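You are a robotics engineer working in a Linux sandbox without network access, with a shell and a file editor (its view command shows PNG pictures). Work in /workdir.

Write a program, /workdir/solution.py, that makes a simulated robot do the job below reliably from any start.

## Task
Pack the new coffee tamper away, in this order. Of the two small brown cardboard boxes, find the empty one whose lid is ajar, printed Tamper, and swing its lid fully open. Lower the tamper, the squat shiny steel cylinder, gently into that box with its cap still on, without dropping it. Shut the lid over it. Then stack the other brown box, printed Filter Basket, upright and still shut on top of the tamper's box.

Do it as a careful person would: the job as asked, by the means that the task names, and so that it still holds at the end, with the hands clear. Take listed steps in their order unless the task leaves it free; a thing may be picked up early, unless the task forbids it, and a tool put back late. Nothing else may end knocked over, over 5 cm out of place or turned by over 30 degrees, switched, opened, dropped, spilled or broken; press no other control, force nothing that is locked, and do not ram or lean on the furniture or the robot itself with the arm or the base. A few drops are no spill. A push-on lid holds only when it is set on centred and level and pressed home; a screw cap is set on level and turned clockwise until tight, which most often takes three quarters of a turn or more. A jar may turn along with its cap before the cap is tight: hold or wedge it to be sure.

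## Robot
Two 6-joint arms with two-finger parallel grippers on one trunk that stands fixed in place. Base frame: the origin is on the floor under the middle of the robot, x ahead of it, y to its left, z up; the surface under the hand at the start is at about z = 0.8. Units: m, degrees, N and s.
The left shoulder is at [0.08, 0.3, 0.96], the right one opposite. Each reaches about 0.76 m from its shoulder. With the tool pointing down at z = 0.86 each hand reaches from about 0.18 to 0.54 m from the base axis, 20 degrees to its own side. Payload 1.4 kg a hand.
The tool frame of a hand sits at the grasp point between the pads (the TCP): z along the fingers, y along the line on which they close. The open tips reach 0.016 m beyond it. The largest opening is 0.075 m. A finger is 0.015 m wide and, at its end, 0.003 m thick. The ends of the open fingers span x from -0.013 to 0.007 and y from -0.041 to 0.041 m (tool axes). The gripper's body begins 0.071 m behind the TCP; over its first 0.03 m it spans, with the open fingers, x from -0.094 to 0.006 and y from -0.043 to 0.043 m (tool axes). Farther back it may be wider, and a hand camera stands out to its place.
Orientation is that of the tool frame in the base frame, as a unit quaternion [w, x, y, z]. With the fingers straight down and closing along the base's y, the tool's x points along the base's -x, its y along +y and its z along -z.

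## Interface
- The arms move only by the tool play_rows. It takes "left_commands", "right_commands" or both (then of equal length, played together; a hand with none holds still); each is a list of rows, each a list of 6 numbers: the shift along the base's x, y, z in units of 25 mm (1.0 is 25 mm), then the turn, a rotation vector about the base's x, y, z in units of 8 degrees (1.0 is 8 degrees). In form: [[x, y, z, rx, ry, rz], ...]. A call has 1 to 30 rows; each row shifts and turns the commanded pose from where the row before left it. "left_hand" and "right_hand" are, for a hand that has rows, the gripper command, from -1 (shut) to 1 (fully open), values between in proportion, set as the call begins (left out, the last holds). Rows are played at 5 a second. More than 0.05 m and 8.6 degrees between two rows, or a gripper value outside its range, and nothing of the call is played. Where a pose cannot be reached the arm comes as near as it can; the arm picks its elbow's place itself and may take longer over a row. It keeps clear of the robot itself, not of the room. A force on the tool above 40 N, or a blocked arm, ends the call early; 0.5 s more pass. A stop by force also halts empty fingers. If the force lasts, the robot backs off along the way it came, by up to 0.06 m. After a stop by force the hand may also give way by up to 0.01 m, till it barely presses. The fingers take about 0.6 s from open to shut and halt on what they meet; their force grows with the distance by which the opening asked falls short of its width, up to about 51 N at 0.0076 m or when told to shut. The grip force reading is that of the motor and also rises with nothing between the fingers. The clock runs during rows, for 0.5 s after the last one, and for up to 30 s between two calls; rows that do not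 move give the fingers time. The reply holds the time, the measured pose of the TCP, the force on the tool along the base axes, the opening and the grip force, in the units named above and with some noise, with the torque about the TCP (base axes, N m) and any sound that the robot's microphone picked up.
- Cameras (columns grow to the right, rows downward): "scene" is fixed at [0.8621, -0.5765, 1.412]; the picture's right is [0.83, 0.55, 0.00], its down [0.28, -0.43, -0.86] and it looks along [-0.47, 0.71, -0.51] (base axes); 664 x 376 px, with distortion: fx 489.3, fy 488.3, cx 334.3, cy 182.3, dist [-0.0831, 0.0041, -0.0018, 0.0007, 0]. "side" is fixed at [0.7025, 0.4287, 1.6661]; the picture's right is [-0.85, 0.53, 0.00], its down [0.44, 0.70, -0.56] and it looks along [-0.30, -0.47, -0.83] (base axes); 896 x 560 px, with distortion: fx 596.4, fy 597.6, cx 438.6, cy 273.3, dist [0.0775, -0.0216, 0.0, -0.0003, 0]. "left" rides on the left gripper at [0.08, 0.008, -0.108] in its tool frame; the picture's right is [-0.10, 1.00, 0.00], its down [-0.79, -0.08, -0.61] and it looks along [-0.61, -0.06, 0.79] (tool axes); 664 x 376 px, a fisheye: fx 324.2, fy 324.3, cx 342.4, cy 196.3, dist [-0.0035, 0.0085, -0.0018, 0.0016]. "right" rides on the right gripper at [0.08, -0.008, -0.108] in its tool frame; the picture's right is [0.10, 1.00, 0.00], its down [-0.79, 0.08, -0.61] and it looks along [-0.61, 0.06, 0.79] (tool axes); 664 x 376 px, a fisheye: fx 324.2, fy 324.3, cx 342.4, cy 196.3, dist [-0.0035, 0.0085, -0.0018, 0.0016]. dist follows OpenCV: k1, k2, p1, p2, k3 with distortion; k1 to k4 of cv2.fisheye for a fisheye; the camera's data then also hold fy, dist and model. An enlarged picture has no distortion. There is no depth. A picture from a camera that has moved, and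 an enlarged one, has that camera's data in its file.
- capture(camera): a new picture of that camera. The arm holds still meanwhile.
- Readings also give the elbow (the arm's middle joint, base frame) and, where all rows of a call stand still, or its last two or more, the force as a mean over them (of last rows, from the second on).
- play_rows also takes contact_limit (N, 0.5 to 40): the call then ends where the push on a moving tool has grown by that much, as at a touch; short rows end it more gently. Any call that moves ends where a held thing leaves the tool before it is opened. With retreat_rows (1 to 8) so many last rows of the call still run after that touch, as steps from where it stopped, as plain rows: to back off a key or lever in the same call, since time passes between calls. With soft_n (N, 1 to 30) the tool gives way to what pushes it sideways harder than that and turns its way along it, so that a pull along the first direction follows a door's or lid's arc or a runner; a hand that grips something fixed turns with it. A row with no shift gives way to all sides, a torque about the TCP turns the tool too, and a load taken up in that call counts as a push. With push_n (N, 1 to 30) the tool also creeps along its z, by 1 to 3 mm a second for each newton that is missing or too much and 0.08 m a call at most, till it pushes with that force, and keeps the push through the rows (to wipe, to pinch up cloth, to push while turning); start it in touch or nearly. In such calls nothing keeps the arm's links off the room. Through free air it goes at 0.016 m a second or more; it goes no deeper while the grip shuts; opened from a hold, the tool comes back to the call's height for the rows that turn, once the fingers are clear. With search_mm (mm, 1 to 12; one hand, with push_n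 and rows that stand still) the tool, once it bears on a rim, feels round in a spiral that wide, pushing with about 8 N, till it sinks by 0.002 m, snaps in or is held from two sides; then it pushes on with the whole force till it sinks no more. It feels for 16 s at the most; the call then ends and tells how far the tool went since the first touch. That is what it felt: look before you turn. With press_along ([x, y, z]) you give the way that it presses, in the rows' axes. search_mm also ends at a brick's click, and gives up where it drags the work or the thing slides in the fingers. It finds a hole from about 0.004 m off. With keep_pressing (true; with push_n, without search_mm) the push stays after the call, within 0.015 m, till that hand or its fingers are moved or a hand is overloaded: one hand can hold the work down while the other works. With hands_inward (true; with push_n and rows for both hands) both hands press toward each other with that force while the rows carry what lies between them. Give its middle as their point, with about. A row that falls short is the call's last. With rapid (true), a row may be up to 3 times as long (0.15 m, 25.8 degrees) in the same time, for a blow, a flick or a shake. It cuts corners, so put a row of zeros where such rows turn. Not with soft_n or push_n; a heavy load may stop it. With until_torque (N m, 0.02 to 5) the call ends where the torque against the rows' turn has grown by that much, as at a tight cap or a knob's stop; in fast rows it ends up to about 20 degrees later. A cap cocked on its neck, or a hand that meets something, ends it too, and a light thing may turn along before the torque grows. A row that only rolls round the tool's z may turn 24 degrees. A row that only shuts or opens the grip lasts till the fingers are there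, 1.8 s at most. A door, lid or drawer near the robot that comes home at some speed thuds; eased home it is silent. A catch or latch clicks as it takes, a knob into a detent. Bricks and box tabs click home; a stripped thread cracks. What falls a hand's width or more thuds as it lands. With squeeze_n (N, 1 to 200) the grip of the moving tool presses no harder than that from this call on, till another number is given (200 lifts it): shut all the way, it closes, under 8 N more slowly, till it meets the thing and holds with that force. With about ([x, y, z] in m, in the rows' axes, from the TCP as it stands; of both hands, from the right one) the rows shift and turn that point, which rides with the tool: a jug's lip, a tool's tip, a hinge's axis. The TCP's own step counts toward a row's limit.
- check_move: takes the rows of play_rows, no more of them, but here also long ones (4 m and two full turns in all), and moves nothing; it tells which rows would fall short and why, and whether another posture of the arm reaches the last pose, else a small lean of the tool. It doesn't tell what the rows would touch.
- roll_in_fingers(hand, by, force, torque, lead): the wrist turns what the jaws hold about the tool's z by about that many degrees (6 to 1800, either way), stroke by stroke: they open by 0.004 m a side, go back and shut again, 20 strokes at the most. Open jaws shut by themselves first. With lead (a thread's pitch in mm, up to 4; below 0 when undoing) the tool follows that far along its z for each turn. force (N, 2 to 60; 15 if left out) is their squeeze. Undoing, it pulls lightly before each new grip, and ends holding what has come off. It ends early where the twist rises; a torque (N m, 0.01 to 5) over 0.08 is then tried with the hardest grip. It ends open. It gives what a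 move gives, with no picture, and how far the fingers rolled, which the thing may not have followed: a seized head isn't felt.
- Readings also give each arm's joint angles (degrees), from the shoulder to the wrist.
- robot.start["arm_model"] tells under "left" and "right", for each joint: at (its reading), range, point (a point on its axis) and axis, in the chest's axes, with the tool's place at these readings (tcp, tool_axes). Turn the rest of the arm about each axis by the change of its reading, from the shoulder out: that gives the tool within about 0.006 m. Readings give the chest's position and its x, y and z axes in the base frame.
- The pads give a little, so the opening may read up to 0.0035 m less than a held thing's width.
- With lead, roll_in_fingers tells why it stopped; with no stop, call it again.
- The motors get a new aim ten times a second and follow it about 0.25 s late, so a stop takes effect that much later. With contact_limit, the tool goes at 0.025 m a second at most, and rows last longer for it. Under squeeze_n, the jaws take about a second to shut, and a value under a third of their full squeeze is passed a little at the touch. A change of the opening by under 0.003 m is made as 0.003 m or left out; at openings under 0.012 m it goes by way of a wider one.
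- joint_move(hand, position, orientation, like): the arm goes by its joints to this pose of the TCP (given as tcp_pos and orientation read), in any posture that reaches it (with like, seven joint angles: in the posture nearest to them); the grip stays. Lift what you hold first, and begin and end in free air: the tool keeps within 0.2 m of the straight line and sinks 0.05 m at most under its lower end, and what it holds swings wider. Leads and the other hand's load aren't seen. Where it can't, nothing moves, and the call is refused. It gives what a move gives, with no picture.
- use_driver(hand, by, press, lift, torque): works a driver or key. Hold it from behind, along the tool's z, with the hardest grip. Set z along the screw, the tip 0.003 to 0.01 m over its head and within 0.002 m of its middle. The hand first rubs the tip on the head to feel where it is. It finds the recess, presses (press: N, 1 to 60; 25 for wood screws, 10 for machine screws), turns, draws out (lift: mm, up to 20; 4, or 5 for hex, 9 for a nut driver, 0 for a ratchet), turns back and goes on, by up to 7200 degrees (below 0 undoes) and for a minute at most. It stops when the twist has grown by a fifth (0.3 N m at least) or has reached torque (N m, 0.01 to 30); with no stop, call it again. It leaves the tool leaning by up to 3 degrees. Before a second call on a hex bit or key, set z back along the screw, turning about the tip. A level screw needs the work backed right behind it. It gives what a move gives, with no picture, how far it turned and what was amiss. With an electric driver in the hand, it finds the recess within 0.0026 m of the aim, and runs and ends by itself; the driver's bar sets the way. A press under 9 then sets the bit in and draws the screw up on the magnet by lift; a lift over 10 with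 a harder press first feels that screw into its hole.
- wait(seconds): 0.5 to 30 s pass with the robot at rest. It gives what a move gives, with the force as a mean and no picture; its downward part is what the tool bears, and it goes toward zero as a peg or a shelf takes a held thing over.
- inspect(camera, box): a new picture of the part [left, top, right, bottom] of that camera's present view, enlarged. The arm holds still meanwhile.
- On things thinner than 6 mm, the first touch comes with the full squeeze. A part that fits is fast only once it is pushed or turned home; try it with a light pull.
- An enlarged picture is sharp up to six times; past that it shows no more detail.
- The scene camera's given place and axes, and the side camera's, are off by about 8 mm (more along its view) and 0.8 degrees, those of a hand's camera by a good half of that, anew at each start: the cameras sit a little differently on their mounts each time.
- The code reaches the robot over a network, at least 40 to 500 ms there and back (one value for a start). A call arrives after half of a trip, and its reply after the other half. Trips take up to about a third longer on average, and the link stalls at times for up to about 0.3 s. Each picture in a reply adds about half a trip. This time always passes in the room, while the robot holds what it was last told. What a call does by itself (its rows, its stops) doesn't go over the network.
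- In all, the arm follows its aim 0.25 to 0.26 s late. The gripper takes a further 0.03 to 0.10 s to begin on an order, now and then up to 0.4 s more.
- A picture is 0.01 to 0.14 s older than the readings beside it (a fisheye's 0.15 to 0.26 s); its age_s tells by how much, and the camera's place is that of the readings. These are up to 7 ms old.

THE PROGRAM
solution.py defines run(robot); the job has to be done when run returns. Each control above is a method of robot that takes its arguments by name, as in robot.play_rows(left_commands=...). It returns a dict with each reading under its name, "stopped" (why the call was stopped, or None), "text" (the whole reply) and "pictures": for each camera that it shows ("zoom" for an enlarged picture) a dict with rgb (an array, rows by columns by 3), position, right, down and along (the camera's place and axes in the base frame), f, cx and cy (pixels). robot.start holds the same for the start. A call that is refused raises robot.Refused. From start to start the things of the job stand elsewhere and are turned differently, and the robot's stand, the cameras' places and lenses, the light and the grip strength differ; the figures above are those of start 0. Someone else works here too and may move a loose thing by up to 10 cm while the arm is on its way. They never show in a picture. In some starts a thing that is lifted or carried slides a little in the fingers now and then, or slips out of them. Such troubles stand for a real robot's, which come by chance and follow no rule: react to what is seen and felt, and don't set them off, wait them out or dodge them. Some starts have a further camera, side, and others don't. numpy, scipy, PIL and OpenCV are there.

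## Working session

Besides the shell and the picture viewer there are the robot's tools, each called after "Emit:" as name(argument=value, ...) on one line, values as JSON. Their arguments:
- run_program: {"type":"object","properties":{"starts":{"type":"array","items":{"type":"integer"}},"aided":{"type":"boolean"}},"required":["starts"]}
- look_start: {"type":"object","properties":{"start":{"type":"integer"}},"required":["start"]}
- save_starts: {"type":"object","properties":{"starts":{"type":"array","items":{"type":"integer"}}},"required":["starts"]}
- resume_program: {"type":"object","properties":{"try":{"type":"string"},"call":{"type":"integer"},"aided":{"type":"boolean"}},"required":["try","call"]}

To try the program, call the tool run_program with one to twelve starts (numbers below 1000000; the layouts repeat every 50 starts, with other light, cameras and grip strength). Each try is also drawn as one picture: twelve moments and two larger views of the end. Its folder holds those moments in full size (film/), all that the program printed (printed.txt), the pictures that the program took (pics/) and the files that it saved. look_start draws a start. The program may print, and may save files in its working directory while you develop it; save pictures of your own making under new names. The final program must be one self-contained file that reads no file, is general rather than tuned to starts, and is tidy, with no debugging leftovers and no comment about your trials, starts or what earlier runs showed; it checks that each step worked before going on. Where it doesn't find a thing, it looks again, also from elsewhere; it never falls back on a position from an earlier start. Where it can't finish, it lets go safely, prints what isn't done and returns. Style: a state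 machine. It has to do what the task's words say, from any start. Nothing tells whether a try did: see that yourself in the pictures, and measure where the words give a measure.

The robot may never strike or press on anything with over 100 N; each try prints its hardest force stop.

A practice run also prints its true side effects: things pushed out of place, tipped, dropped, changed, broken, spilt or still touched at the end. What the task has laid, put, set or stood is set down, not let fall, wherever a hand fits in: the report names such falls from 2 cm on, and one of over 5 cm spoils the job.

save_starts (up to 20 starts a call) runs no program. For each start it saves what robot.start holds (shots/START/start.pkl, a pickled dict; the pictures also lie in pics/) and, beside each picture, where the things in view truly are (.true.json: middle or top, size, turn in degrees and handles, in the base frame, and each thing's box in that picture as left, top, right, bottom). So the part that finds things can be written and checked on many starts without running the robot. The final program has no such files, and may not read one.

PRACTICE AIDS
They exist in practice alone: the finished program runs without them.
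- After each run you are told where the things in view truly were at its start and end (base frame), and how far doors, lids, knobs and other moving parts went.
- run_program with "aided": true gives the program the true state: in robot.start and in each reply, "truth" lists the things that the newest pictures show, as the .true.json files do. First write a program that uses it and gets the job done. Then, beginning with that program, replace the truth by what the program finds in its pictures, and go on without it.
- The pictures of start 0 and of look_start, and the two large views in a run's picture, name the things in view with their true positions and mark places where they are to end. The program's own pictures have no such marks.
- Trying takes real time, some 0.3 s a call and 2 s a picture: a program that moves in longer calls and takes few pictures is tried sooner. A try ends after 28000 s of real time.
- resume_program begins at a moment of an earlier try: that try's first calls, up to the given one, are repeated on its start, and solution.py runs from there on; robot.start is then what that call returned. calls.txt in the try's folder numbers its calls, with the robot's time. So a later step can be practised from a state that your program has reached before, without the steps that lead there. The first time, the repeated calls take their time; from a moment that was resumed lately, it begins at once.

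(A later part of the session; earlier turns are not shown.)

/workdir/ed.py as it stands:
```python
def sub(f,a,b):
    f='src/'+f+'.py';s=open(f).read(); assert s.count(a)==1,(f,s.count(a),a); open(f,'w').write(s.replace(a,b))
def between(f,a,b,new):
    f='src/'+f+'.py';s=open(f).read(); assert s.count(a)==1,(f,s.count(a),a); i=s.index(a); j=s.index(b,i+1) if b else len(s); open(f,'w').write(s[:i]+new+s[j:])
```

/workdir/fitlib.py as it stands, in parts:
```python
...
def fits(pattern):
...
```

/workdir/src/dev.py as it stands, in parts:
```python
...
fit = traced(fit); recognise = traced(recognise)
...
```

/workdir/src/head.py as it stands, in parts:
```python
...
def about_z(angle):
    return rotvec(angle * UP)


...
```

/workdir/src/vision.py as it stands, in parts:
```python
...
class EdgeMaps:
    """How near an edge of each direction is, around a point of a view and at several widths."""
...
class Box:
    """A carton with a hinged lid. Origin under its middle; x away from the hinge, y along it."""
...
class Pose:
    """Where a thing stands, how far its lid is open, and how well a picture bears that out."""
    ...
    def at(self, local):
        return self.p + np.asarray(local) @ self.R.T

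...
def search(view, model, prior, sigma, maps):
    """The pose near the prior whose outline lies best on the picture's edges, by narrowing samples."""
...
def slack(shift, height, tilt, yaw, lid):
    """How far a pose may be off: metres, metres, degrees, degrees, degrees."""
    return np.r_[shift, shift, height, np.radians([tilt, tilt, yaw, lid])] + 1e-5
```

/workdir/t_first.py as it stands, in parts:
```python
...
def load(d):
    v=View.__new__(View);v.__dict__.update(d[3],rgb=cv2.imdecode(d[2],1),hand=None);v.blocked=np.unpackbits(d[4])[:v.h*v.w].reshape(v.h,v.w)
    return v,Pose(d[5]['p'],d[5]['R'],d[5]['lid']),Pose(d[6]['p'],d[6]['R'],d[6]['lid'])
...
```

View /workdir/v/a.png

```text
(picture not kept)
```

```bash
cd /workdir && sed -n 200,403p src/plan.py
```

```text
        fingers = np.vstack([finger_points(self.thing.width + RELEASE, side, heights) for side in (1, -1)])
        x, y, z = (model.seat(True) + tool[0] + fingers @ tool[1].T).T
        return np.minimum(model.a - abs(x), model.b - abs(y))[z < model.height].min() - model.WALL

    def plan(self, begun=None, direct=True):
        """The best move, or None; begun is a move whose grasp is already made."""
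        start = self.thing.pose.standing()
        picks = {begun.way: (0.0, begun.heading)} if begun else {way: self.on_table(way, start) for way in self.ways}
        ends = {way: self.at_box(way) for way in self.ways}
        moves = [self.move(way, picks[way], ends[way], None) for way in picks if direct]
        first = sorted(picks, key=lambda way: picks[way][0])[:4]
        second = sorted(ends, key=lambda way: ends[way][0] + way[2][2])[:4]
        if np.isfinite(picks[first[0]][0] + ends[second[0]][0]):
            moves += self.by_way_of_table(first, second, picks, ends)
        return min((move for move in moves if move), key=lambda move: move.cost, default=None)

    @staticmethod
    def move(way, pick, end, place, extra=0.0):
        cost = pick[0] + end[0] + extra + 0.3 * way[0].resting
        if np.isfinite(cost):
            return Move(cost, way, pick[1], end[1] - pick[1], place)

    def by_way_of_table(self, first, second, picks, ends):
        """Moves to a free place from which the thing can be taken anew and brought to the box."""
        spots, rooms = self.table.free_places()
        detour = np.linalg.norm(spots - self.thing.pose.p, axis=1) + np.linalg.norm(spots - self.box.pose.p, axis=1)
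        extra = 1.0 + detour + np.maximum(0.1 - rooms, 0) / 0.04
        stretch = np.maximum(first[0][0].distance_to(spots), second[0][0].distance_to(spots))
        for i in np.argsort(extra + 20 * np.maximum(stretch - 0.48, 0))[:8]:
            for yaw in np.radians([0] if self.into else [0, 30, 60]):
                place = Pose(spots[i], about_z(yaw))
                onward = min(self.on_table(way, place)[0] + ends[way][0] for way in second)
                for way in first:
                    yield self.move(way, picks[way], self.on_table(way, place), place, extra[i] + onward - way[2][2])


# ---------------------------------------------------------------- planning a push that turns a far box

SKEW_LEFT = np.radians(14)      # turning a box further than this pushes it off more than it gains


def skew(arm, pose):
    """How far a box's nearest face is turned away from facing the arm."""
    return wrap(pose.yaw - arm.heading_to(pose.p), np.pi / 2)


class Nudge:
    """Tool poses, in a box's frame, of a push near its nearest corner that turns a face toward the arm."""

    opening = 0.0

    def __init__(self, arm, thing, tilt):
        heading, off = arm.heading_to(thing.pose.p) - thing.pose.yaw, skew(arm, thing.pose)
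        side = np.sign(off)
        self.arm, self.turn = arm, side * SKEW_LEFT - off
        touch = about_z(heading + off) @ [-thing.model.a - 0.004, side * (thing.model.b - 0.009), 0.026]
        way = about_z(heading + off + self.turn / 2 + 0.45 * side)[:, 0]
        R = pointing(heading, tilt)
        self.start, self.end = ((touch + by * way - R @ TIP, R) for by in (-0.008, 0.09 * abs(self.turn)))

    def entry(self, lid):
        return self.start

    def hover(self, model, lid):
        return drawn_back(self.start, NEAR)


def plan_nudge(table, arms, thing):
    """The easiest push for the nearer arm, or None."""
    arm, box = min(arms, key=lambda arm: arm.distance_to(thing.pose.p)), thing.pose.standing()

    def cost(nudge):
        poses = [drawn_back(nudge.start, FAR), nudge.start]
        return max(table.cost(arm, [box.tool(pose) for pose in poses], 0.0, [(thing, box)]),
                   table.cost(arm, [box.tool(nudge.end)], 0.0, [(thing, None)]))

    if abs(skew(arm, box)) < SKEW_LEFT + 0.1:
        return None
    nudge = min((Nudge(arm, thing, tilt) for tilt in np.radians(range(44, 64, 2))), key=cost)
    return nudge if np.isfinite(cost(nudge)) else None


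# ---------------------------------------------------------------- planning a stroke that swings the lid

class Stroke:
    """Tool poses, in the box's frame, at which a finger just touches the lid to open it or to shut it."""

    # The lid's angle (degrees) and how far below its edge the finger is (mm). Under a low lid the finger rises
    # faster than the edge, so that friction helps; later it keeps pace with it, so that the box stays down.
    OPENING = [38, 66, 90, 115, 156], [24, 14, 10, 9, 12]
    SHUTTING = [6, 40, 90, 150], [1, 8, 11, 19]

    def __init__(self, box, arm, R, opening, opens):
        self.box, self.arm, self.R, self.opening, self.opens = box, arm, R, opening, opens
        self.push = np.array([-1.0 if opens else 1.0, 0, 0])
        self.end = np.radians(156 if opens else 6)
        sides = [1, -1] if opening == 0 else [-np.sign(R[:, 1] @ self.push)]
        self.parts = [np.vstack([finger_part(opening, side, part) for side in sides]) @ R.T for part in (0, 1)]
        self.idle = np.vstack([finger_part(opening, -sides[0], part) for part in (0, 1)]) @ R.T
        points = np.vstack(self.parts)
        self.heights = points[:, 2].min() + np.arange(0, 0.06, 0.0005)
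        self.front = self.profile(self.parts)
        self.corner = self.heights[(self.front - 1.5 * self.heights).argmax()]
        fronts = np.interp(self.corner + np.array([0.002, 0.012, 0.022]), self.heights, self.front)
        self.overhang = math.atan2(np.diff(fronts).max(), 0.01)
        foremost = np.interp(points[:, 2], self.heights, self.front) - points @ self.push < 0.002
        touching = points[foremost & (points[:, 2] < self.corner + 0.012), 1]
        self.middle = (touching.min() + touching.max()) / 2

    def profile(self, parts):
        """How far these convex sets of points reach toward the lid at each of the heights."""
        fronts = [np.full(len(self.heights), -1.0)]
        for points in filter(len, parts):
            outline = cv2.convexHull(np.float32([points @ self.push, points[:, 2]]).T.copy())[:, 0]
            outline = np.roll(outline, -outline[:, 1].argmin(), 0)
            front, heights = outline[:outline[:, 1].argmax() + 1].T
            fronts.append(np.interp(self.heights + 1e-6, heights, front, left=-1.0, right=-1.0))
        return np.max(fronts, 0)

    @cached_property
    def inner_front(self):
        """The front of only as much of the finger as is well within the lid's width."""
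        return self.profile([part[abs(part[:, 1] - self.middle) < self.box.b - 0.008] for part in self.parts])

    def level(self, lid):
        fold, edge = self.box.lid_edges(lid)
        depth = np.interp(np.degrees(lid), *(self.OPENING if self.opens else self.SHUTTING)) / 1000
        if self.opens:
            return max(edge[2] - depth - self.corner, self.box.height + 0.006 - self.heights[0])
        return fold[2] - depth - np.interp(np.degrees(lid), [30, 80], [self.heights[0], self.corner])

    def advance(self, lid, front):
        """How far along the push the tool is where this front meets the lid."""
        fold, edge = self.box.lid_edges(lid)
        section = np.vstack([np.linspace(self.box.hinge, fold, 128), np.linspace(fold, edge, 20)])
        return min((section @ self.push - np.interp(section[:, 2] - self.level(lid), self.heights, front, left=-1.0)).min(), 0.2)

    def at(self, lid, back=0.0):
        return self.push * (self.advance(lid, self.front) - back) + [0, -self.middle, self.level(lid)], self.R

    def pushing(self, lid):
        """A finger that leans over a wide open lid can only drag it up, so it has to bear on its edge."""
        lead = np.interp(self.overhang, [0, 0.8], [0, 0.008]) * np.interp(np.degrees(lid), [80, 120], [0, 1])
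        return self.at(lid, 0.0 if self.opens else -lead)

    def slant(self):
        """How unfit the finger's front is to push the lid: it may lean over it, or hang too low behind its corner."""
        return ((max(self.overhang + 0.17, 0) / (0.15 if self.opens else 0.3)) ** 2 + (max(-0.4 - self.overhang, 0) / 0.25) ** 2
                + (max(self.corner - self.heights[0] - 0.005, 0) / (0.002 if self.opens else 0.008)) ** 2)

    def risk(self, lid, pose):
        """How likely the finger is to pass by the lid's side, or the other one to meet the box or what is in it."""
        slack = self.advance(lid, self.inner_front) - self.advance(lid, self.front)
        gap = min(self.box.distance(pose[0] + self.idle, angle).min() for angle in (lid, 0)) if self.opening else np.inf
        return (slack / 0.002) ** 2 + (max(0.011 - gap, 0) / 0.003) ** 2

    def angles(self, lid):
        begin = lid - 0.1 * self.opens
        return np.linspace(begin, self.end, 2 + int(abs(self.end - begin) / 0.06))

    def entry(self, lid):
        pose = self.at(max(self.angles(lid)[0], 0.1), 0.006 * min(lid, 1.0))
        return pose if self.opens else raised(pose, 0.006 * max(math.cos(lid), 0))

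    def exit(self):
        return self.at(self.end, 0.008) if self.opens else raised(self.at(self.end), 0.007)

    def hover(self, model, lid):
        return drawn_back(self.entry(lid), NEAR)


def plan_stroke(table, arms, thing, opens):
    """The stroke that pushes the lid most squarely and leaves the arm the most room."""
    box, options = thing.pose.standing(), []
    for arm in arms:
        for lean, tilt, cant, turn in itertools.product(np.radians([0, -20, 20, -35, 35, -50, 50, -65, 65]),
                                                        np.radians(range(-10, 79, 8)),
                                                        (0, 0.25, 0.5) if opens else (0, -0.25), (0, 1, 2, 3)):
            heading = arm.heading_to(box.p) - box.yaw + lean
            R = about_z(heading) @ rotvec([0, -tilt, 0]) @ about_z(turn * np.pi / 2 - heading) @ pointing(0, 0)
            R = rotvec([0, cant, 0]) @ R
            if arm.kin.inverse(box.at([0, 0, 0.1]), box.R @ R)[1] < -0.3:
                continue
            for opening in (0.0, MAX_OPENING)[:1 + turn % 2]:
                stroke = Stroke(thing.model, arm, R, opening, opens)
                cost = stroke.slant() + (tilt / 1.1) ** 2 + abs(cant) + 0.3 * (abs(lean) + (turn % 2 == 0) + arm.resting)
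                options.append((cost, len(options), stroke))
    best, least = None, np.inf
    for cost, _, stroke in sorted(options):
        if cost > least:
            break
        moments = [(lid, [stroke.at(lid)]) for lid in np.linspace(box.lid, stroke.end, 7)]
        moments += [(lid, [drawn_back(pose, by) for by in (0, 0.02, FAR)])
                    for lid, pose in ((box.lid, stroke.entry(box.lid)), (stroke.end, stroke.exit()))]
        worst = 0.0
        for lid, poses in moments:
            near = [(thing, Pose(box.p, box.R, lid))]
            awkward = table.cost(stroke.arm, [box.tool(pose) for pose in poses], stroke.opening, near)
            worst = max(worst, awkward + stroke.risk(lid, poses[0]))
            if cost + worst >= least:
                break
        else:
            best, least = stroke, cost + worst
    return best
```

```bash
cd /workdir && grep -n "^class \|^def \|    def " src/vision.py | cut -c1-150; sed -n '/^class Pose/,/^class Tamper/p' src/vision.py; cat fitlib.py
```

```text
8:class View:
11:    def __init__(self, pic, mount=None, hand=None):
25:    def pixels(self, P):
43:    def scale(self, point):
48:    def normals(self, P, T):
54:    def block(self, points, margin=3):
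61:    def without(self, screens, margin=3):
69:    def shows(self, uv):
75:    def sample(self, image, P):
82:    def features(self):
86:    def hues(self):
96:    def bare(self):
101:    def cardboard(self):
106:def features(rgb, blur):
115:def lookup(image, uv):
122:def find_edges(feat, uv, n, reach, kind):
143:class EdgeMaps:
146:    def __init__(self, view, point, radius, pixel=0.001):
170:    def level(self, width):
179:    def score(self, uv, n, width):
190:def segment(a, b, kind=STEP, trim=0.003, step=0.004):
198:def behind_panels(P, eye, panels):
211:def from_block(*beyond):
217:def peaks(score, least, count):
228:class Box:
234:    def __init__(self, depth, width, height, shut=False):
240:    def seat(self, inside):
244:    def lid_edges(self, lid):
249:    def panels(self, lid):
261:    def outline(self, eye, lid):
283:    def likeness(self, view, pose):
295:    def distance(self, P, lid):
307:    def hull(self, lid=0.0):
311:    def screens(self, lid):
318:    def candidates(view):
328:class Tamper:
336:    def outline(self, eye, lid):
354:    def likeness(self, view, pose):
364:    def distance(self, P, lid):
368:    def hull(self, lid=0.0):
373:    def screens(self, lid):
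376:    def candidates(self, view):
395:class Pose:
398:    def __init__(self, p, R=np.eye(3), lid=0.0):
405:    def yaw(self):
409:    def rank(self):
413:    def at(self, local):
416:    def local(self, point):
419:    def tool(self, local):
424:    def upright(self):
430:    def standing(self):
436:    def moved(self, x):
444:def linearise(view, model, pose):
458:def search(view, model, prior, sigma, maps):
474:def refine(view, model, prior, sigma, x):
504:def fit(view, model, prior, sigma, maps=None, tries=12, ring=0):
507:    def worth(pose):
524:def recognise(view, model, place, yaws, lids):
538:def slack(shift, height, tilt, yaw, lid):
class Pose:
    """Where a thing stands, how far its lid is open, and how well a picture bears that out."""

    def __init__(self, p, R=np.eye(3), lid=0.0):
        self.p, self.R, self.lid = np.array(p, float), R, lid
        self.support = self.lid_support = self.seen = self.merit = 0.0
        self.hand = None        # where the tool was, if a hand's camera saw it
        self.change = None      # how it was moved from the pose that it stems from

    @property
    def yaw(self):
        return np.arctan2(self.R[1, 0], self.R[0, 0])

    @property
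    def rank(self):
        """An open box has all the edges of a shut one and more, so a raised lid counts by how well it shows."""
        return self.merit + 0.5 * (self.lid_support - 0.5) * (self.lid > LID_RAISED)

    def at(self, local):
        return self.p + np.asarray(local) @ self.R.T

    def local(self, point):
        return (point - self.p) @ self.R

    def tool(self, local):
        """A tool pose given in this thing's frame, in the base frame.
        A lean that stems from the hand's being askew turns the tool, but not its way there."""
        return (self if self.hand is None else self.upright()).at(local[0]), self.R @ local[1]

    def upright(self):
        """Without the lean that an error in the camera's direction lends it."""
        turn = rotvec(np.cross(self.R[:, 2], UP) / np.sinc(math.acos(min(self.R[2, 2], 1.0)) / np.pi))
        pivot = self.at([0, 0, 0.06]) if self.hand is None else self.hand
        return Pose(pivot + turn @ (self.p - pivot), turn @ self.R, self.lid)

    def standing(self):
        """Upright and at the table's height, however high the camera has placed it."""
        pose = self.upright()
        pose.p[2] = np.clip(pose.p[2], TABLE_Z, TABLE_Z + 0.004)
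        return pose

    def moved(self, x):
        """Shifted by x[:3], turned about its top by x[3:6], the lid by x[6]."""
        pivot, turn = self.at([0, 0, 0.06]), rotvec(x[3:6])
        pose = Pose(pivot + turn @ (self.p - pivot) + x[:3], turn @ self.R, self.lid + x[6])
        pose.change = x
        return pose


def linearise(view, model, pose):
    """The model's visible edge points in the picture, and how they move with the pose."""
    eye = pose.local(view.p)
    P, T, kind, visible = model.outline(eye, pose.lid)
    swung = model.outline(eye, pose.lid + 1e-4)[0]
    P, T, kind, swung = P[visible], T[visible], kind[visible], swung[visible]
    world = pose.at(P)
    uv, n = view.normals(world, T @ pose.R.T)
    arm = world - pose.at([0, 0, 0.06])
    shifted = [world + 1e-4 * e for e in np.eye(3)] + [world + 1e-4 * np.cross(e, arm) for e in np.eye(3)]
    J = (view.pixels(np.array(shifted + [pose.at(swung)])) - uv) / 1e-4
    return uv, n, kind, J


def search(view, model, prior, sigma, maps):
    """The pose near the prior whose outline lies best on the picture's edges, by narrowing samples."""
    rng = np.random.default_rng(0)
    mean, cov = np.zeros(7), np.diag(sigma ** 2)
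    first = int(np.clip(0.35 * sigma[:3].max() * maps.per_metre, 1, 5))
    for width in np.linspace(first, 0.6, 8).round().astype(int):
        uv, n, _, J = linearise(view, model, prior.moved(mean))
        x = rng.multivariate_normal(mean, cov, 2500 if width == first else 900)
        moved = uv + ((x - mean) @ J.reshape(7, -1)).reshape(len(x), -1, 2)
        merit = maps.score(moved, n, width) - 0.003 * ((x / sigma) ** 2).sum(1)
        best = x[np.argsort(-merit)[:25]]
        mean = best[:8].mean(0)
        cov = 0.7 * (best - mean).T @ (best - mean) / len(best) + 0.15 * cov + np.diag((0.03 * sigma) ** 2)
    return mean


def refine(view, model, prior, sigma, x):
    """Least squares on the nearest edges, beginning at the prior moved by x."""
    per_mm = view.scale(prior.at([0, 0, 0.05])) / 1000
    for reach_mm in (2.5, 1.8, 1.2, 1.2):
        reach = max(reach_mm * per_mm, 1.0 + reach_mm / 2)
        uv, n, kind, J = linearise(view, model, prior.moved(x))
        shown = view.shows(uv)
        if shown.sum() < 12:
            return prior.moved(x)
        offset, strength = find_edges(view.features, uv[shown], n[shown], reach, kind[shown])
        A = (J[:, shown] * n[shown]).sum(2).T
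        noise = max(0.5 * per_mm, 0.8)
        trust = strength ** 2 / (strength ** 2 + 0.03 ** 2) / noise ** 2
        dx = np.zeros(7)
        for _ in range(5):
            w = trust / (1 + ((offset - A @ dx) / (0.35 * reach)) ** 2)
            H = A.T @ (w[:, None] * A) + np.diag(sigma ** -2.0)
            dx = np.linalg.solve(H, A.T @ (w * offset) - x / sigma ** 2)
        x = x + dx
    pose = prior.moved(x)
    match = np.exp(-0.5 * ((offset - A @ dx) / (1.1 * noise)) ** 2) * trust * noise ** 2
    on_lid = abs(J[6, shown]).sum(1) > 0.01
    pose.support = float(match.mean())
    pose.lid_support = float((match[on_lid].sum() + 2) / (on_lid.sum() + 4))
    pose.seen = float(shown.mean())
    pose.merit = pose.support * min(1.0, pose.seen / 0.3) * min(1.0, pose.lid_support / 0.42)
    pose.hand = view.hand
    return pose


def fit(view, model, prior, sigma, maps=None, tries=12, ring=0):
    """The best fit near the prior. While that is doubtful, narrower searches begin at poses round it and on a ring
    farther out. Last come poses nearer to the camera and farther, as a thin wall's two edges look alike."""
    def worth(pose):
        return pose.merit + 0.5 * pose.lid_support - 0.007 * ((pose.change / sigma) ** 2).sum()

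    maps = maps or EdgeMaps(view, prior.at([0, 0, 0.05]), 0.1 + 3 * sigma[:3].max())
    fits = [refine(view, model, prior, sigma, x) for x in (search(view, model, prior, sigma, maps), np.zeros(7))]
    starts = 0.8 * np.random.default_rng(0).normal(size=(tries + ring, 7))
    for count, x in enumerate(starts[tries:]):
        x[:] = np.r_[2.1 * about_z(2.4 * count)[:2, 0], 0.6 * x[2:]]
    for x in starts * sigma:
        if max(pose.support for pose in fits) > model.trust + 0.14:
            break
        fits.append(refine(view, model, prior, sigma, x + search(view, model, prior.moved(x), sigma / 2, maps)))
    x, ray = max(fits, key=worth).change, np.r_[unit(prior.at([0, 0, 0.06]) - view.p), np.zeros(4)]
    fits += [refine(view, model, prior, sigma, x + by * sigma[2] * ray) for by in (-0.65, 0.65, -1.3, 1.3)[:tries]]
    return max(fits, key=worth)


def recognise(view, model, place, yaws, lids):
    """The best fit near a place, at any of the yaws; further lids are tried only while it is doubtful."""
    sigma = slack(0.012, 0.008, 3 if view.fisheye else 1, 8, 6)
    maps, fits = EdgeMaps(view, place + 0.05 * UP, 0.14), []
    for lid in lids:
        for yaw in yaws:
            fits.append(fit(view, model, Pose(place, about_z(yaw), lid), sigma, maps, 3 // len(yaws)))
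            fits[-1].merit *= model.likeness(view, fits[-1]) * min(fits[-1].seen / 0.6, 1)
        best = max(fits, key=lambda pose: pose.rank)
        if best.rank > 0.72 or max(pose.support for pose in fits) < 0.45:
            break
    return best


def slack(shift, height, tilt, yaw, lid):
    """How far a pose may be off: metres, metres, degrees, degrees, degrees."""
    return np.r_[shift, shift, height, np.radians([tilt, tilt, yaw, lid])] + 1e-5
import pickle,glob,sys,os,json
for f in('head','vision','arm'):exec(open(f'src/{f}.py').read())
MODELS={'tamper':Tamper(),'tamper box':Box(.066,.068,.068),'basket box':Box(.068,.068,.064,True)}
def fits(pattern):
    for r in sorted(glob.glob(pattern)):
        if not os.path.exists(r+'/fits.pkl'):continue
        log,st=pickle.load(open(r+'/log.pkl','rb'));F=pickle.load(open(r+'/fits.pkl','rb'))
        files=sorted(glob.glob(r+'/pics/*.png'))
        meta={}
        for f in files:
            j=json.load(open(f[:-4]+'.json'));meta.setdefault(tuple(np.round(j['position'],4))+(round(j['f'],1),),[]).append(f)
        for i,f in enumerate(F):
            name,k,s,pics=log[f['n']-1]
            if not pics:continue
            c,pic=list(pics.items())[-1] if name!='play_rows' else (None,None)
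            if pic is None:continue
            fs=meta.get(tuple(np.round(pic['position'],4))+(round(pic['f'],1),))
            if not fs:continue
            fn=min(fs,key=lambda x:abs(int(os.path.basename(x)[:3])-f['n']))
            v=View(dict(pic,rgb=cv2.imread(fn)[:,:,::-1].copy()));v.p,v.R=f['cam']
            if v.blocked.shape!=f['shape']:continue
            v.blocked=np.unpackbits(f['blocked'])[:np.prod(f['shape'])].reshape(f['shape'])
            p=Pose(f['p'],f['R'],f['lid']);p.merit=f['merit']
            yield r[5:],i,f,c,v,p
```

```bash
cd /workdir && sed -n '/^class Box/,/^class Tamper/p' src/vision.py; grep -n "^LID_\|^STEP" src/*.py
```

```text
class Box:
    """A carton with a hinged lid. Origin under its middle; x away from the hinge, y along it."""

    WALL, FLAP = 0.0015, 0.014
    trust = 0.55        # the least merit of a fit that is believed where the thing was expected

    def __init__(self, depth, width, height, shut=False):
        self.a, self.b, self.height, self.shut = depth / 2, width / 2, height, shut
        self.hinge = np.array([-self.a + 0.0005, 0, height + 0.001])
        self.lid_length = depth - 0.002
        self.yaws = np.radians(np.arange(0, 90 if shut else 360, 22.5))

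    def seat(self, inside):
        """Where a thing stands in this box or on it."""
        return (0.002 if inside else self.height + 0.002) * UP

    def lid_edges(self, lid):
        """The middles of the lid's fold and of its flap's free edge."""
        fold = self.hinge + self.lid_length * np.array([np.cos(lid), 0, np.sin(lid)])
        return fold, fold + self.FLAP * np.array([np.sin(lid), 0, -np.cos(lid)])

    def panels(self, lid):
        """The four walls, the lid and its flap, each as corner, side, side and outward normal."""
        a, b = self.a, self.b
        foot = np.array([[a, -b, 0], [a, b, 0], [-a, b, 0], [-a, -b, 0]])
        normals = np.array([[1.0, 0, 0], [0, 1, 0], [-1, 0, 0], [0, -1, 0]])
        top = (self.height + self.WALL * self.shut) * UP
        fold, edge = self.lid_edges(lid)
        side, slim = np.array([0, b, 0]), np.array([0, b - 0.002, 0])
        return [(foot[i], foot[(i + 1) % 4] - foot[i], top, normals[i]) for i in range(4)] + [
            (self.hinge - side, 2 * side, fold - self.hinge, unit(fold - edge)),
            (fold - slim, 2 * slim, edge - fold, unit(fold - self.hinge))]

    def outline(self, eye, lid):
        """Points on the edges, their directions and kinds, and which of them the eye sees.
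        Under a wide open lid the rim is lit, and its inner edge is the plainest."""
        panels, lines, wide = self.panels(lid), [], lid > np.pi / 2
        facing = [unit(eye - corner) @ normal > 0.03 for corner, _, _, normal in panels[:4]]
        for i, (p, along, top, normal) in enumerate(panels[:4]):
            inner = wide or facing[i] and i != 2 and not self.shut
            rim = p + top + inner * (0.0005 * (i == 2) * (UP - normal) - self.WALL * normal)
            lines.append((rim + along, rim, DARKER if wide else STEP))
            if facing[i]:
                lines.append((p, p + along, STEP))
            if facing[i] or facing[i - 1]:
                lines.append((p, p + top, STEP))
        if not self.shut:
            (p, across, out, normal), (q, slim, flap, _) = panels[4:]
            p, q = (p, q) + wide * 0.001 * (1.2 * normal - unit(out))
            lines += [(a, b, STEP) for a, b in (
                (p, p + out), (p + across, p + across + out), (p + out, p + across + out),
                (q + flap + 0.05 * slim, q + flap + 0.95 * slim), (q, q + 0.8 * flap), (q + slim, q + slim + 0.8 * flap))]
        P, T, kind = map(np.concatenate, zip(*itertools.starmap(segment, lines)))
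        return P, T, kind, ~behind_panels(P, eye, panels[:4] if self.shut else panels)

    def likeness(self, view, pose):
        """The share of its outside that has the colour of cardboard, less that of its surroundings."""
        eye, panels = pose.local(view.p), self.panels(pose.lid)
        steps = block_points([0.1, 0.1, 0], [0.9, 0.9, 0], 5)[::5]
        P = np.vstack([corner + steps @ np.array([u, v, normal]) for i, (corner, u, v, normal) in enumerate(panels[:5])
                       if unit(eye - corner) @ normal > 0.1 or i == 4])
        inside, shown = view.sample(view.cardboard, pose.at(P[~behind_panels(P, eye, panels)]))
        angles = np.linspace(0, 2 * np.pi, 32, endpoint=False)
        ring = np.stack([np.cos(angles), np.sin(angles), 0 * angles], 1) * 0.06 + 0.035 * UP
        around, free = view.sample(view.cardboard, pose.at(ring[~behind_panels(ring, eye, panels)]))
        return inside[shown].sum() / max(shown.sum(), 8) - 0.3 * around[free].sum() / max(free.sum(), 4)

    def distance(self, P, lid):
        x, y, z = P.T
        body = from_block(abs(x) - self.a, abs(y) - self.b, z - self.height - self.WALL)
        if self.shut:
            return body
        walls = np.maximum(body, -from_block(abs(x) - self.a + self.WALL, abs(y) - self.b + self.WALL, self.WALL - z))
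        out = (P - self.hinge) @ [np.cos(lid), 0, np.sin(lid)]
        under = (P - self.hinge) @ [np.sin(lid), 0, -np.cos(lid)]
        return np.minimum.reduce([
            walls, from_block(abs(out - self.lid_length / 2) - self.lid_length / 2, abs(y) - self.b, abs(under)),
            from_block(abs(out - self.lid_length), abs(y) - self.b, abs(under - self.FLAP / 2) - self.FLAP / 2)])

    def hull(self, lid=0.0):
        edges = [edge + [0, y, 0] for edge in self.lid_edges(lid) for y in (-self.b, self.b)]
        return np.vstack([block_points([-self.a, -self.b, 0], [self.a, self.b, self.height])] + edges)

    def screens(self, lid):
        """Convex parts that hide what lies behind them."""
        if self.shut:
            return [self.hull()]
        return [np.array([corner, corner + u, corner + u + v, corner + v]) for corner, u, v, _ in self.panels(lid)]

    @staticmethod
    def candidates(view):
        """Places where a box-sized patch of cardboard shows."""
        card, shown = (m.astype(np.float32) for m in view.sample(view.cardboard, GRID + 0.05 * UP))
        inner = disc(6).astype(np.float32)
        ring = (disc(17) - np.pad(disc(13), 4)).astype(np.float32)
        share = [cv2.filter2D(card * shown, -1, k) / np.maximum(cv2.filter2D(shown, -1, k), 0.6 * k.sum())
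                 for k in (inner, ring)]
        return peaks(cv2.GaussianBlur(share[0] - share[1], (0, 0), 2), 0.3, 5)


class Tamper:
src/vision.py:4:STEP, DARKER, RIDGE = range(3)      # kinds of edge: any step, one to darker along the normal, a light line
src/vision.py:5:LID_SHUT, LID_RAISED, LID_AJAR, LID_OPEN, LID_STOP = np.radians([8, 28, 45, 144, 150])
```

```bash
cd /workdir && cat > t_ajar.py <<'E'
from fitlib import *
OPEN=Box(.068,.068,.064)
import collections
by=collections.defaultdict(list)
def test(v,p,sig):
    maps=EdgeMaps(v,p.at([0,0,.05]),.12);res=[]
    for q in range(4):
        for lid in (0,.2):
            f=fit(v,OPEN,Pose(p.p,p.R@about_z(q*np.pi/2),lid),sig,maps,0)
            res.append((f.support,f.lid_support,np.degrees(f.lid)))
    return res
for pat in sys.argv[1:]:
  last={}
  for r,i,f,c,v,p in fits(pat):
    if f['name']=='basket box' and p.p[2]>0.85 and f['fn']=='fit':last[r,v.fisheye]=(i,f,v,p)
  for (r,fe),(i,f,v,p) in last.items():
    res=test(v,p,slack(.004,.004,2,2,6) if fe else slack(.012,.008,1,3,6))
    b=max(res,key=lambda x:x[0]+.5*x[1]);s=max([x for x in res if abs(x[2])<2.5] or [(0,0,0)],key=lambda x:x[0]+.5*x[1])
    print(r[:12],'H' if fe else 'F','true',f['truth'].get('basket box lid',{}).get('now'),'m%.2f'%p.merit,'best %.2f %.2f %.1f'%b,' shut %.2f %.2f %.1f'%s)
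E
python3 t_ajar.py 'runs/032*' 'runs/030*'
```

```text
Traceback (most recent call last):
  File "/workdir/t_ajar.py", line 17, in <module>
    res=test(v,p,slack(.004,.004,2,2,6) if fe else slack(.012,.008,1,3,6))
  File "/workdir/t_ajar.py", line 9, in test
    f=fit(v,OPEN,Pose(p.p,p.R@about_z(q*np.pi/2),lid),sig,maps,0)
  File "<string>", line 511, in fit
  File "<string>", line 464, in search
  File "<string>", line 449, in linearise
IndexError: boolean index did not match indexed array along axis 0; size of axis is 186 but size of corresponding boolean axis is 188
```

```bash
cd /workdir && sed -n '/^def segment/,/^def behind/p' src/vision.py
```

```text
def segment(a, b, kind=STEP, trim=0.003, step=0.004):
    """Points along a straight edge, with their direction and kind."""
    length = np.linalg.norm(b - a)
    trim = min(trim, length / 4)
    s = np.linspace(trim, length - trim, max(2, round(length / step)))
    return a + s[:, None] * (b - a) / length, np.tile((b - a) / length, (len(s), 1)), np.full(len(s), kind)


def behind_panels(P, eye, panels):
```

```bash
cd /workdir && python3 - <<'E'
from ed import *
sub('vision',"max(2, round(length / step))","max(2, round(length / step - 1e-6))")
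E
python3 t_ajar.py 'runs/032*' 'runs/030*'
```

```text
032_start150 H true -0.0 m0.80 best 0.77 0.82 -0.9  shut 0.77 0.82 -0.9
032_start150 F true -0.0 m0.81 best 0.78 0.82 1.8  shut 0.78 0.82 1.8
032_start151 H true -0.0 m0.74 best 0.76 0.85 -0.8  shut 0.76 0.85 -0.8
032_start151 F true -0.0 m0.74 best 0.69 0.72 2.6  shut 0.72 0.64 2.1
032_start152 H true -0.0 m0.88 best 0.85 0.81 -0.9  shut 0.85 0.81 -0.9
032_start152 F true -0.0 m0.75 best 0.76 0.90 2.7  shut 0.71 0.83 -0.1
032_start153 H true -0.0 m0.87 best 0.83 0.74 -0.9  shut 0.83 0.74 -0.9
032_start153 F true -0.0 m0.82 best 0.80 0.90 2.3  shut 0.80 0.90 2.3
032_start154 H true -0.0 m0.89 best 0.87 0.84 -0.8  shut 0.87 0.84 -0.8
032_start154 F true -0.0 m0.83 best 0.85 0.93 2.7  shut 0.83 0.93 0.0
032_start155 H true -0.0 m0.85 best 0.83 0.79 -1.0  shut 0.83 0.79 -1.0
032_start155 F true -0.0 m0.74 best 0.78 0.91 3.0  shut 0.66 0.76 0.1
032_start156 H true 7.7 m0.58 best 0.84 0.85 6.5  shut 0.73 0.71 -1.1
032_start156 F true 7.7 m0.66 best 0.80 0.92 9.7  shut 0.66 0.83 -0.4
032_start157 H true -0.0 m0.80 best 0.77 0.70 -0.5  shut 0.77 0.70 -0.5
032_start157 F true -0.0 m0.78 best 0.82 0.90 2.9  shut 0.68 0.75 1.1
030_start119 H true -0.0 m0.85 best 0.85 0.83 -0.7  shut 0.85 0.83 -0.7
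030_start119 F true -0.0 m0.87 best 0.85 0.92 1.9  shut 0.85 0.92 1.9
030_start238 H true -0.0 m0.77 best 0.74 0.83 2.4  shut 0.74 0.83 2.4
030_start238 F true -0.0 m0.77 best 0.77 0.80 1.4  shut 0.77 0.80 1.4
030_start244 H true -0.0 m0.89 best 0.88 0.85 -0.9  shut 0.88 0.85 -0.9
030_start244 F true -0.0 m0.77 best 0.76 0.82 2.0  shut 0.76 0.82 2.0
030_start245 H true 0.1 m0.76 best 0.77 0.81 -1.0  shut 0.77 0.81 -1.0
030_start245 F true 0.1 m0.80 best 0.80 0.77 1.8  shut 0.80 0.77 1.8
030_start246 H true -0.0 m0.87 best 0.90 0.91 -1.0  shut 0.90 0.91 -1.0
030_start246 F true -0.0 m0.80 best 0.77 0.85 2.0  shut 0.77 0.85 2.0
030_start247 H true 0.1 m0.85 best 0.81 0.76 -0.8  shut 0.81 0.76 -0.8
030_start247 F true 0.1 m0.80 best 0.80 0.91 2.7  shut 0.72 0.78 -0.9
030_start248 H true -0.0 m0.91 best 0.90 0.86 -0.9  shut 0.90 0.86 -0.9
030_start248 F true -0.0 m0.87 best 0.88 0.90 0.5  shut 0.88 0.90 0.5
030_start72 H true -0.0 m0.87 best 0.84 0.83 -0.5  shut 0.84 0.83 -0.5
030_start72 F true -0.0 m0.79 best 0.88 0.94 3.4  shut 0.75 0.86 1.5
```

```bash
cd /workdir && cat > t_brush.py <<'E'
import pickle,glob,sys,numpy as np
from scipy.spatial.transform import Rotation as Rot
for r in sorted(glob.glob('runs/0[23]*')):
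    if int(r[5:8])<int(sys.argv[1]):continue
    try:log,st=pickle.load(open(r+'/log.pkl','rb'))
    except Exception:continue
    for i in range(1,len(log)-3):
        n,k,s,p=log[i]
        if n!='play_rows':continue
        h='left' if 'left_commands' in k else 'right'
        if k.get(h+'_hand')==1.0 and 0.062<log[i-1][2][h+'_opening']<0.0705 and log[i-1][2][h+'_finger_force']>5:
            T=[{t['name']:t for t in log[j][2].get('truth',[])} for j in (i-1,i,i+2)]
            if not all('basket box' in t and 'basket box lid' in t for t in T):continue
            b=[t['basket box'] for t in T]
            R=Rot.from_quat(np.roll(s[h+'_orientation'],-1)).as_matrix()
            y=R[:,1]
            lat=[(np.array(log[j][2][h+'_tcp_pos'])-s[h+'_tcp_pos'])@y*1000 for j in (i+1,)]
            d1=(np.array(b[1]['centre'])-b[0]['centre'])@y*1000;d2=(np.array(b[2]['centre'])-b[1]['centre'])*1000
            flag=abs(d2).max()>0.5 or b[2]['yaw']!=b[1]['yaw'] or abs(T[2]['basket box lid']['now'])>.15
            print(r[5:].replace('_start','.'),'tilt%3.0f'%np.degrees(np.arccos(-R[2,2])),'held',b[0]['tilt'],'drop%5.1f'%d1,'lat%5.1f'%lat[0],*(['BRUSH',d2.round(),b[2]['yaw']-b[1]['yaw'],T[2]['basket box lid']['now']] if flag else []))
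E
python3 t_brush.py 27 > v/brush.txt; wc -l v/brush.txt; grep BRUSH v/brush.txt; awk '{print $NF}' v/brush.txt | head -0; python3 - <<'E'
import re,numpy as np
L=[l for l in open('/workdir/v/brush.txt')]
lat=np.array([float(re.search(r'lat\s*(\S+)',l).group(1)) for l in L]);dr=np.array([float(re.search(r'drop\s*(\S+)',l).group(1)) for l in L])
print(np.percentile(abs(lat),[50,90,100]),np.percentile(abs(dr),[50,90,100]))
E
```

```text
47 v/brush.txt
027.71 tilt 36 held 2 drop -0.5 lat  1.0 BRUSH [0. 0. 0.] 0.0 0.4
029.241 tilt 54 held 0 drop -0.6 lat -0.6 BRUSH [0. 0. 0.] -1.0 -0.0
032.154 tilt 55 held 1 drop  0.8 lat  2.2 BRUSH [-1. -1.  0.] -2.0 -0.0
032.156 tilt 49 held 3 drop -0.7 lat  1.2 BRUSH [1. 1. 0.] -2.0 7.7
[0.7  2.14 2.6 ] [0.4 0.9 0.9]
```

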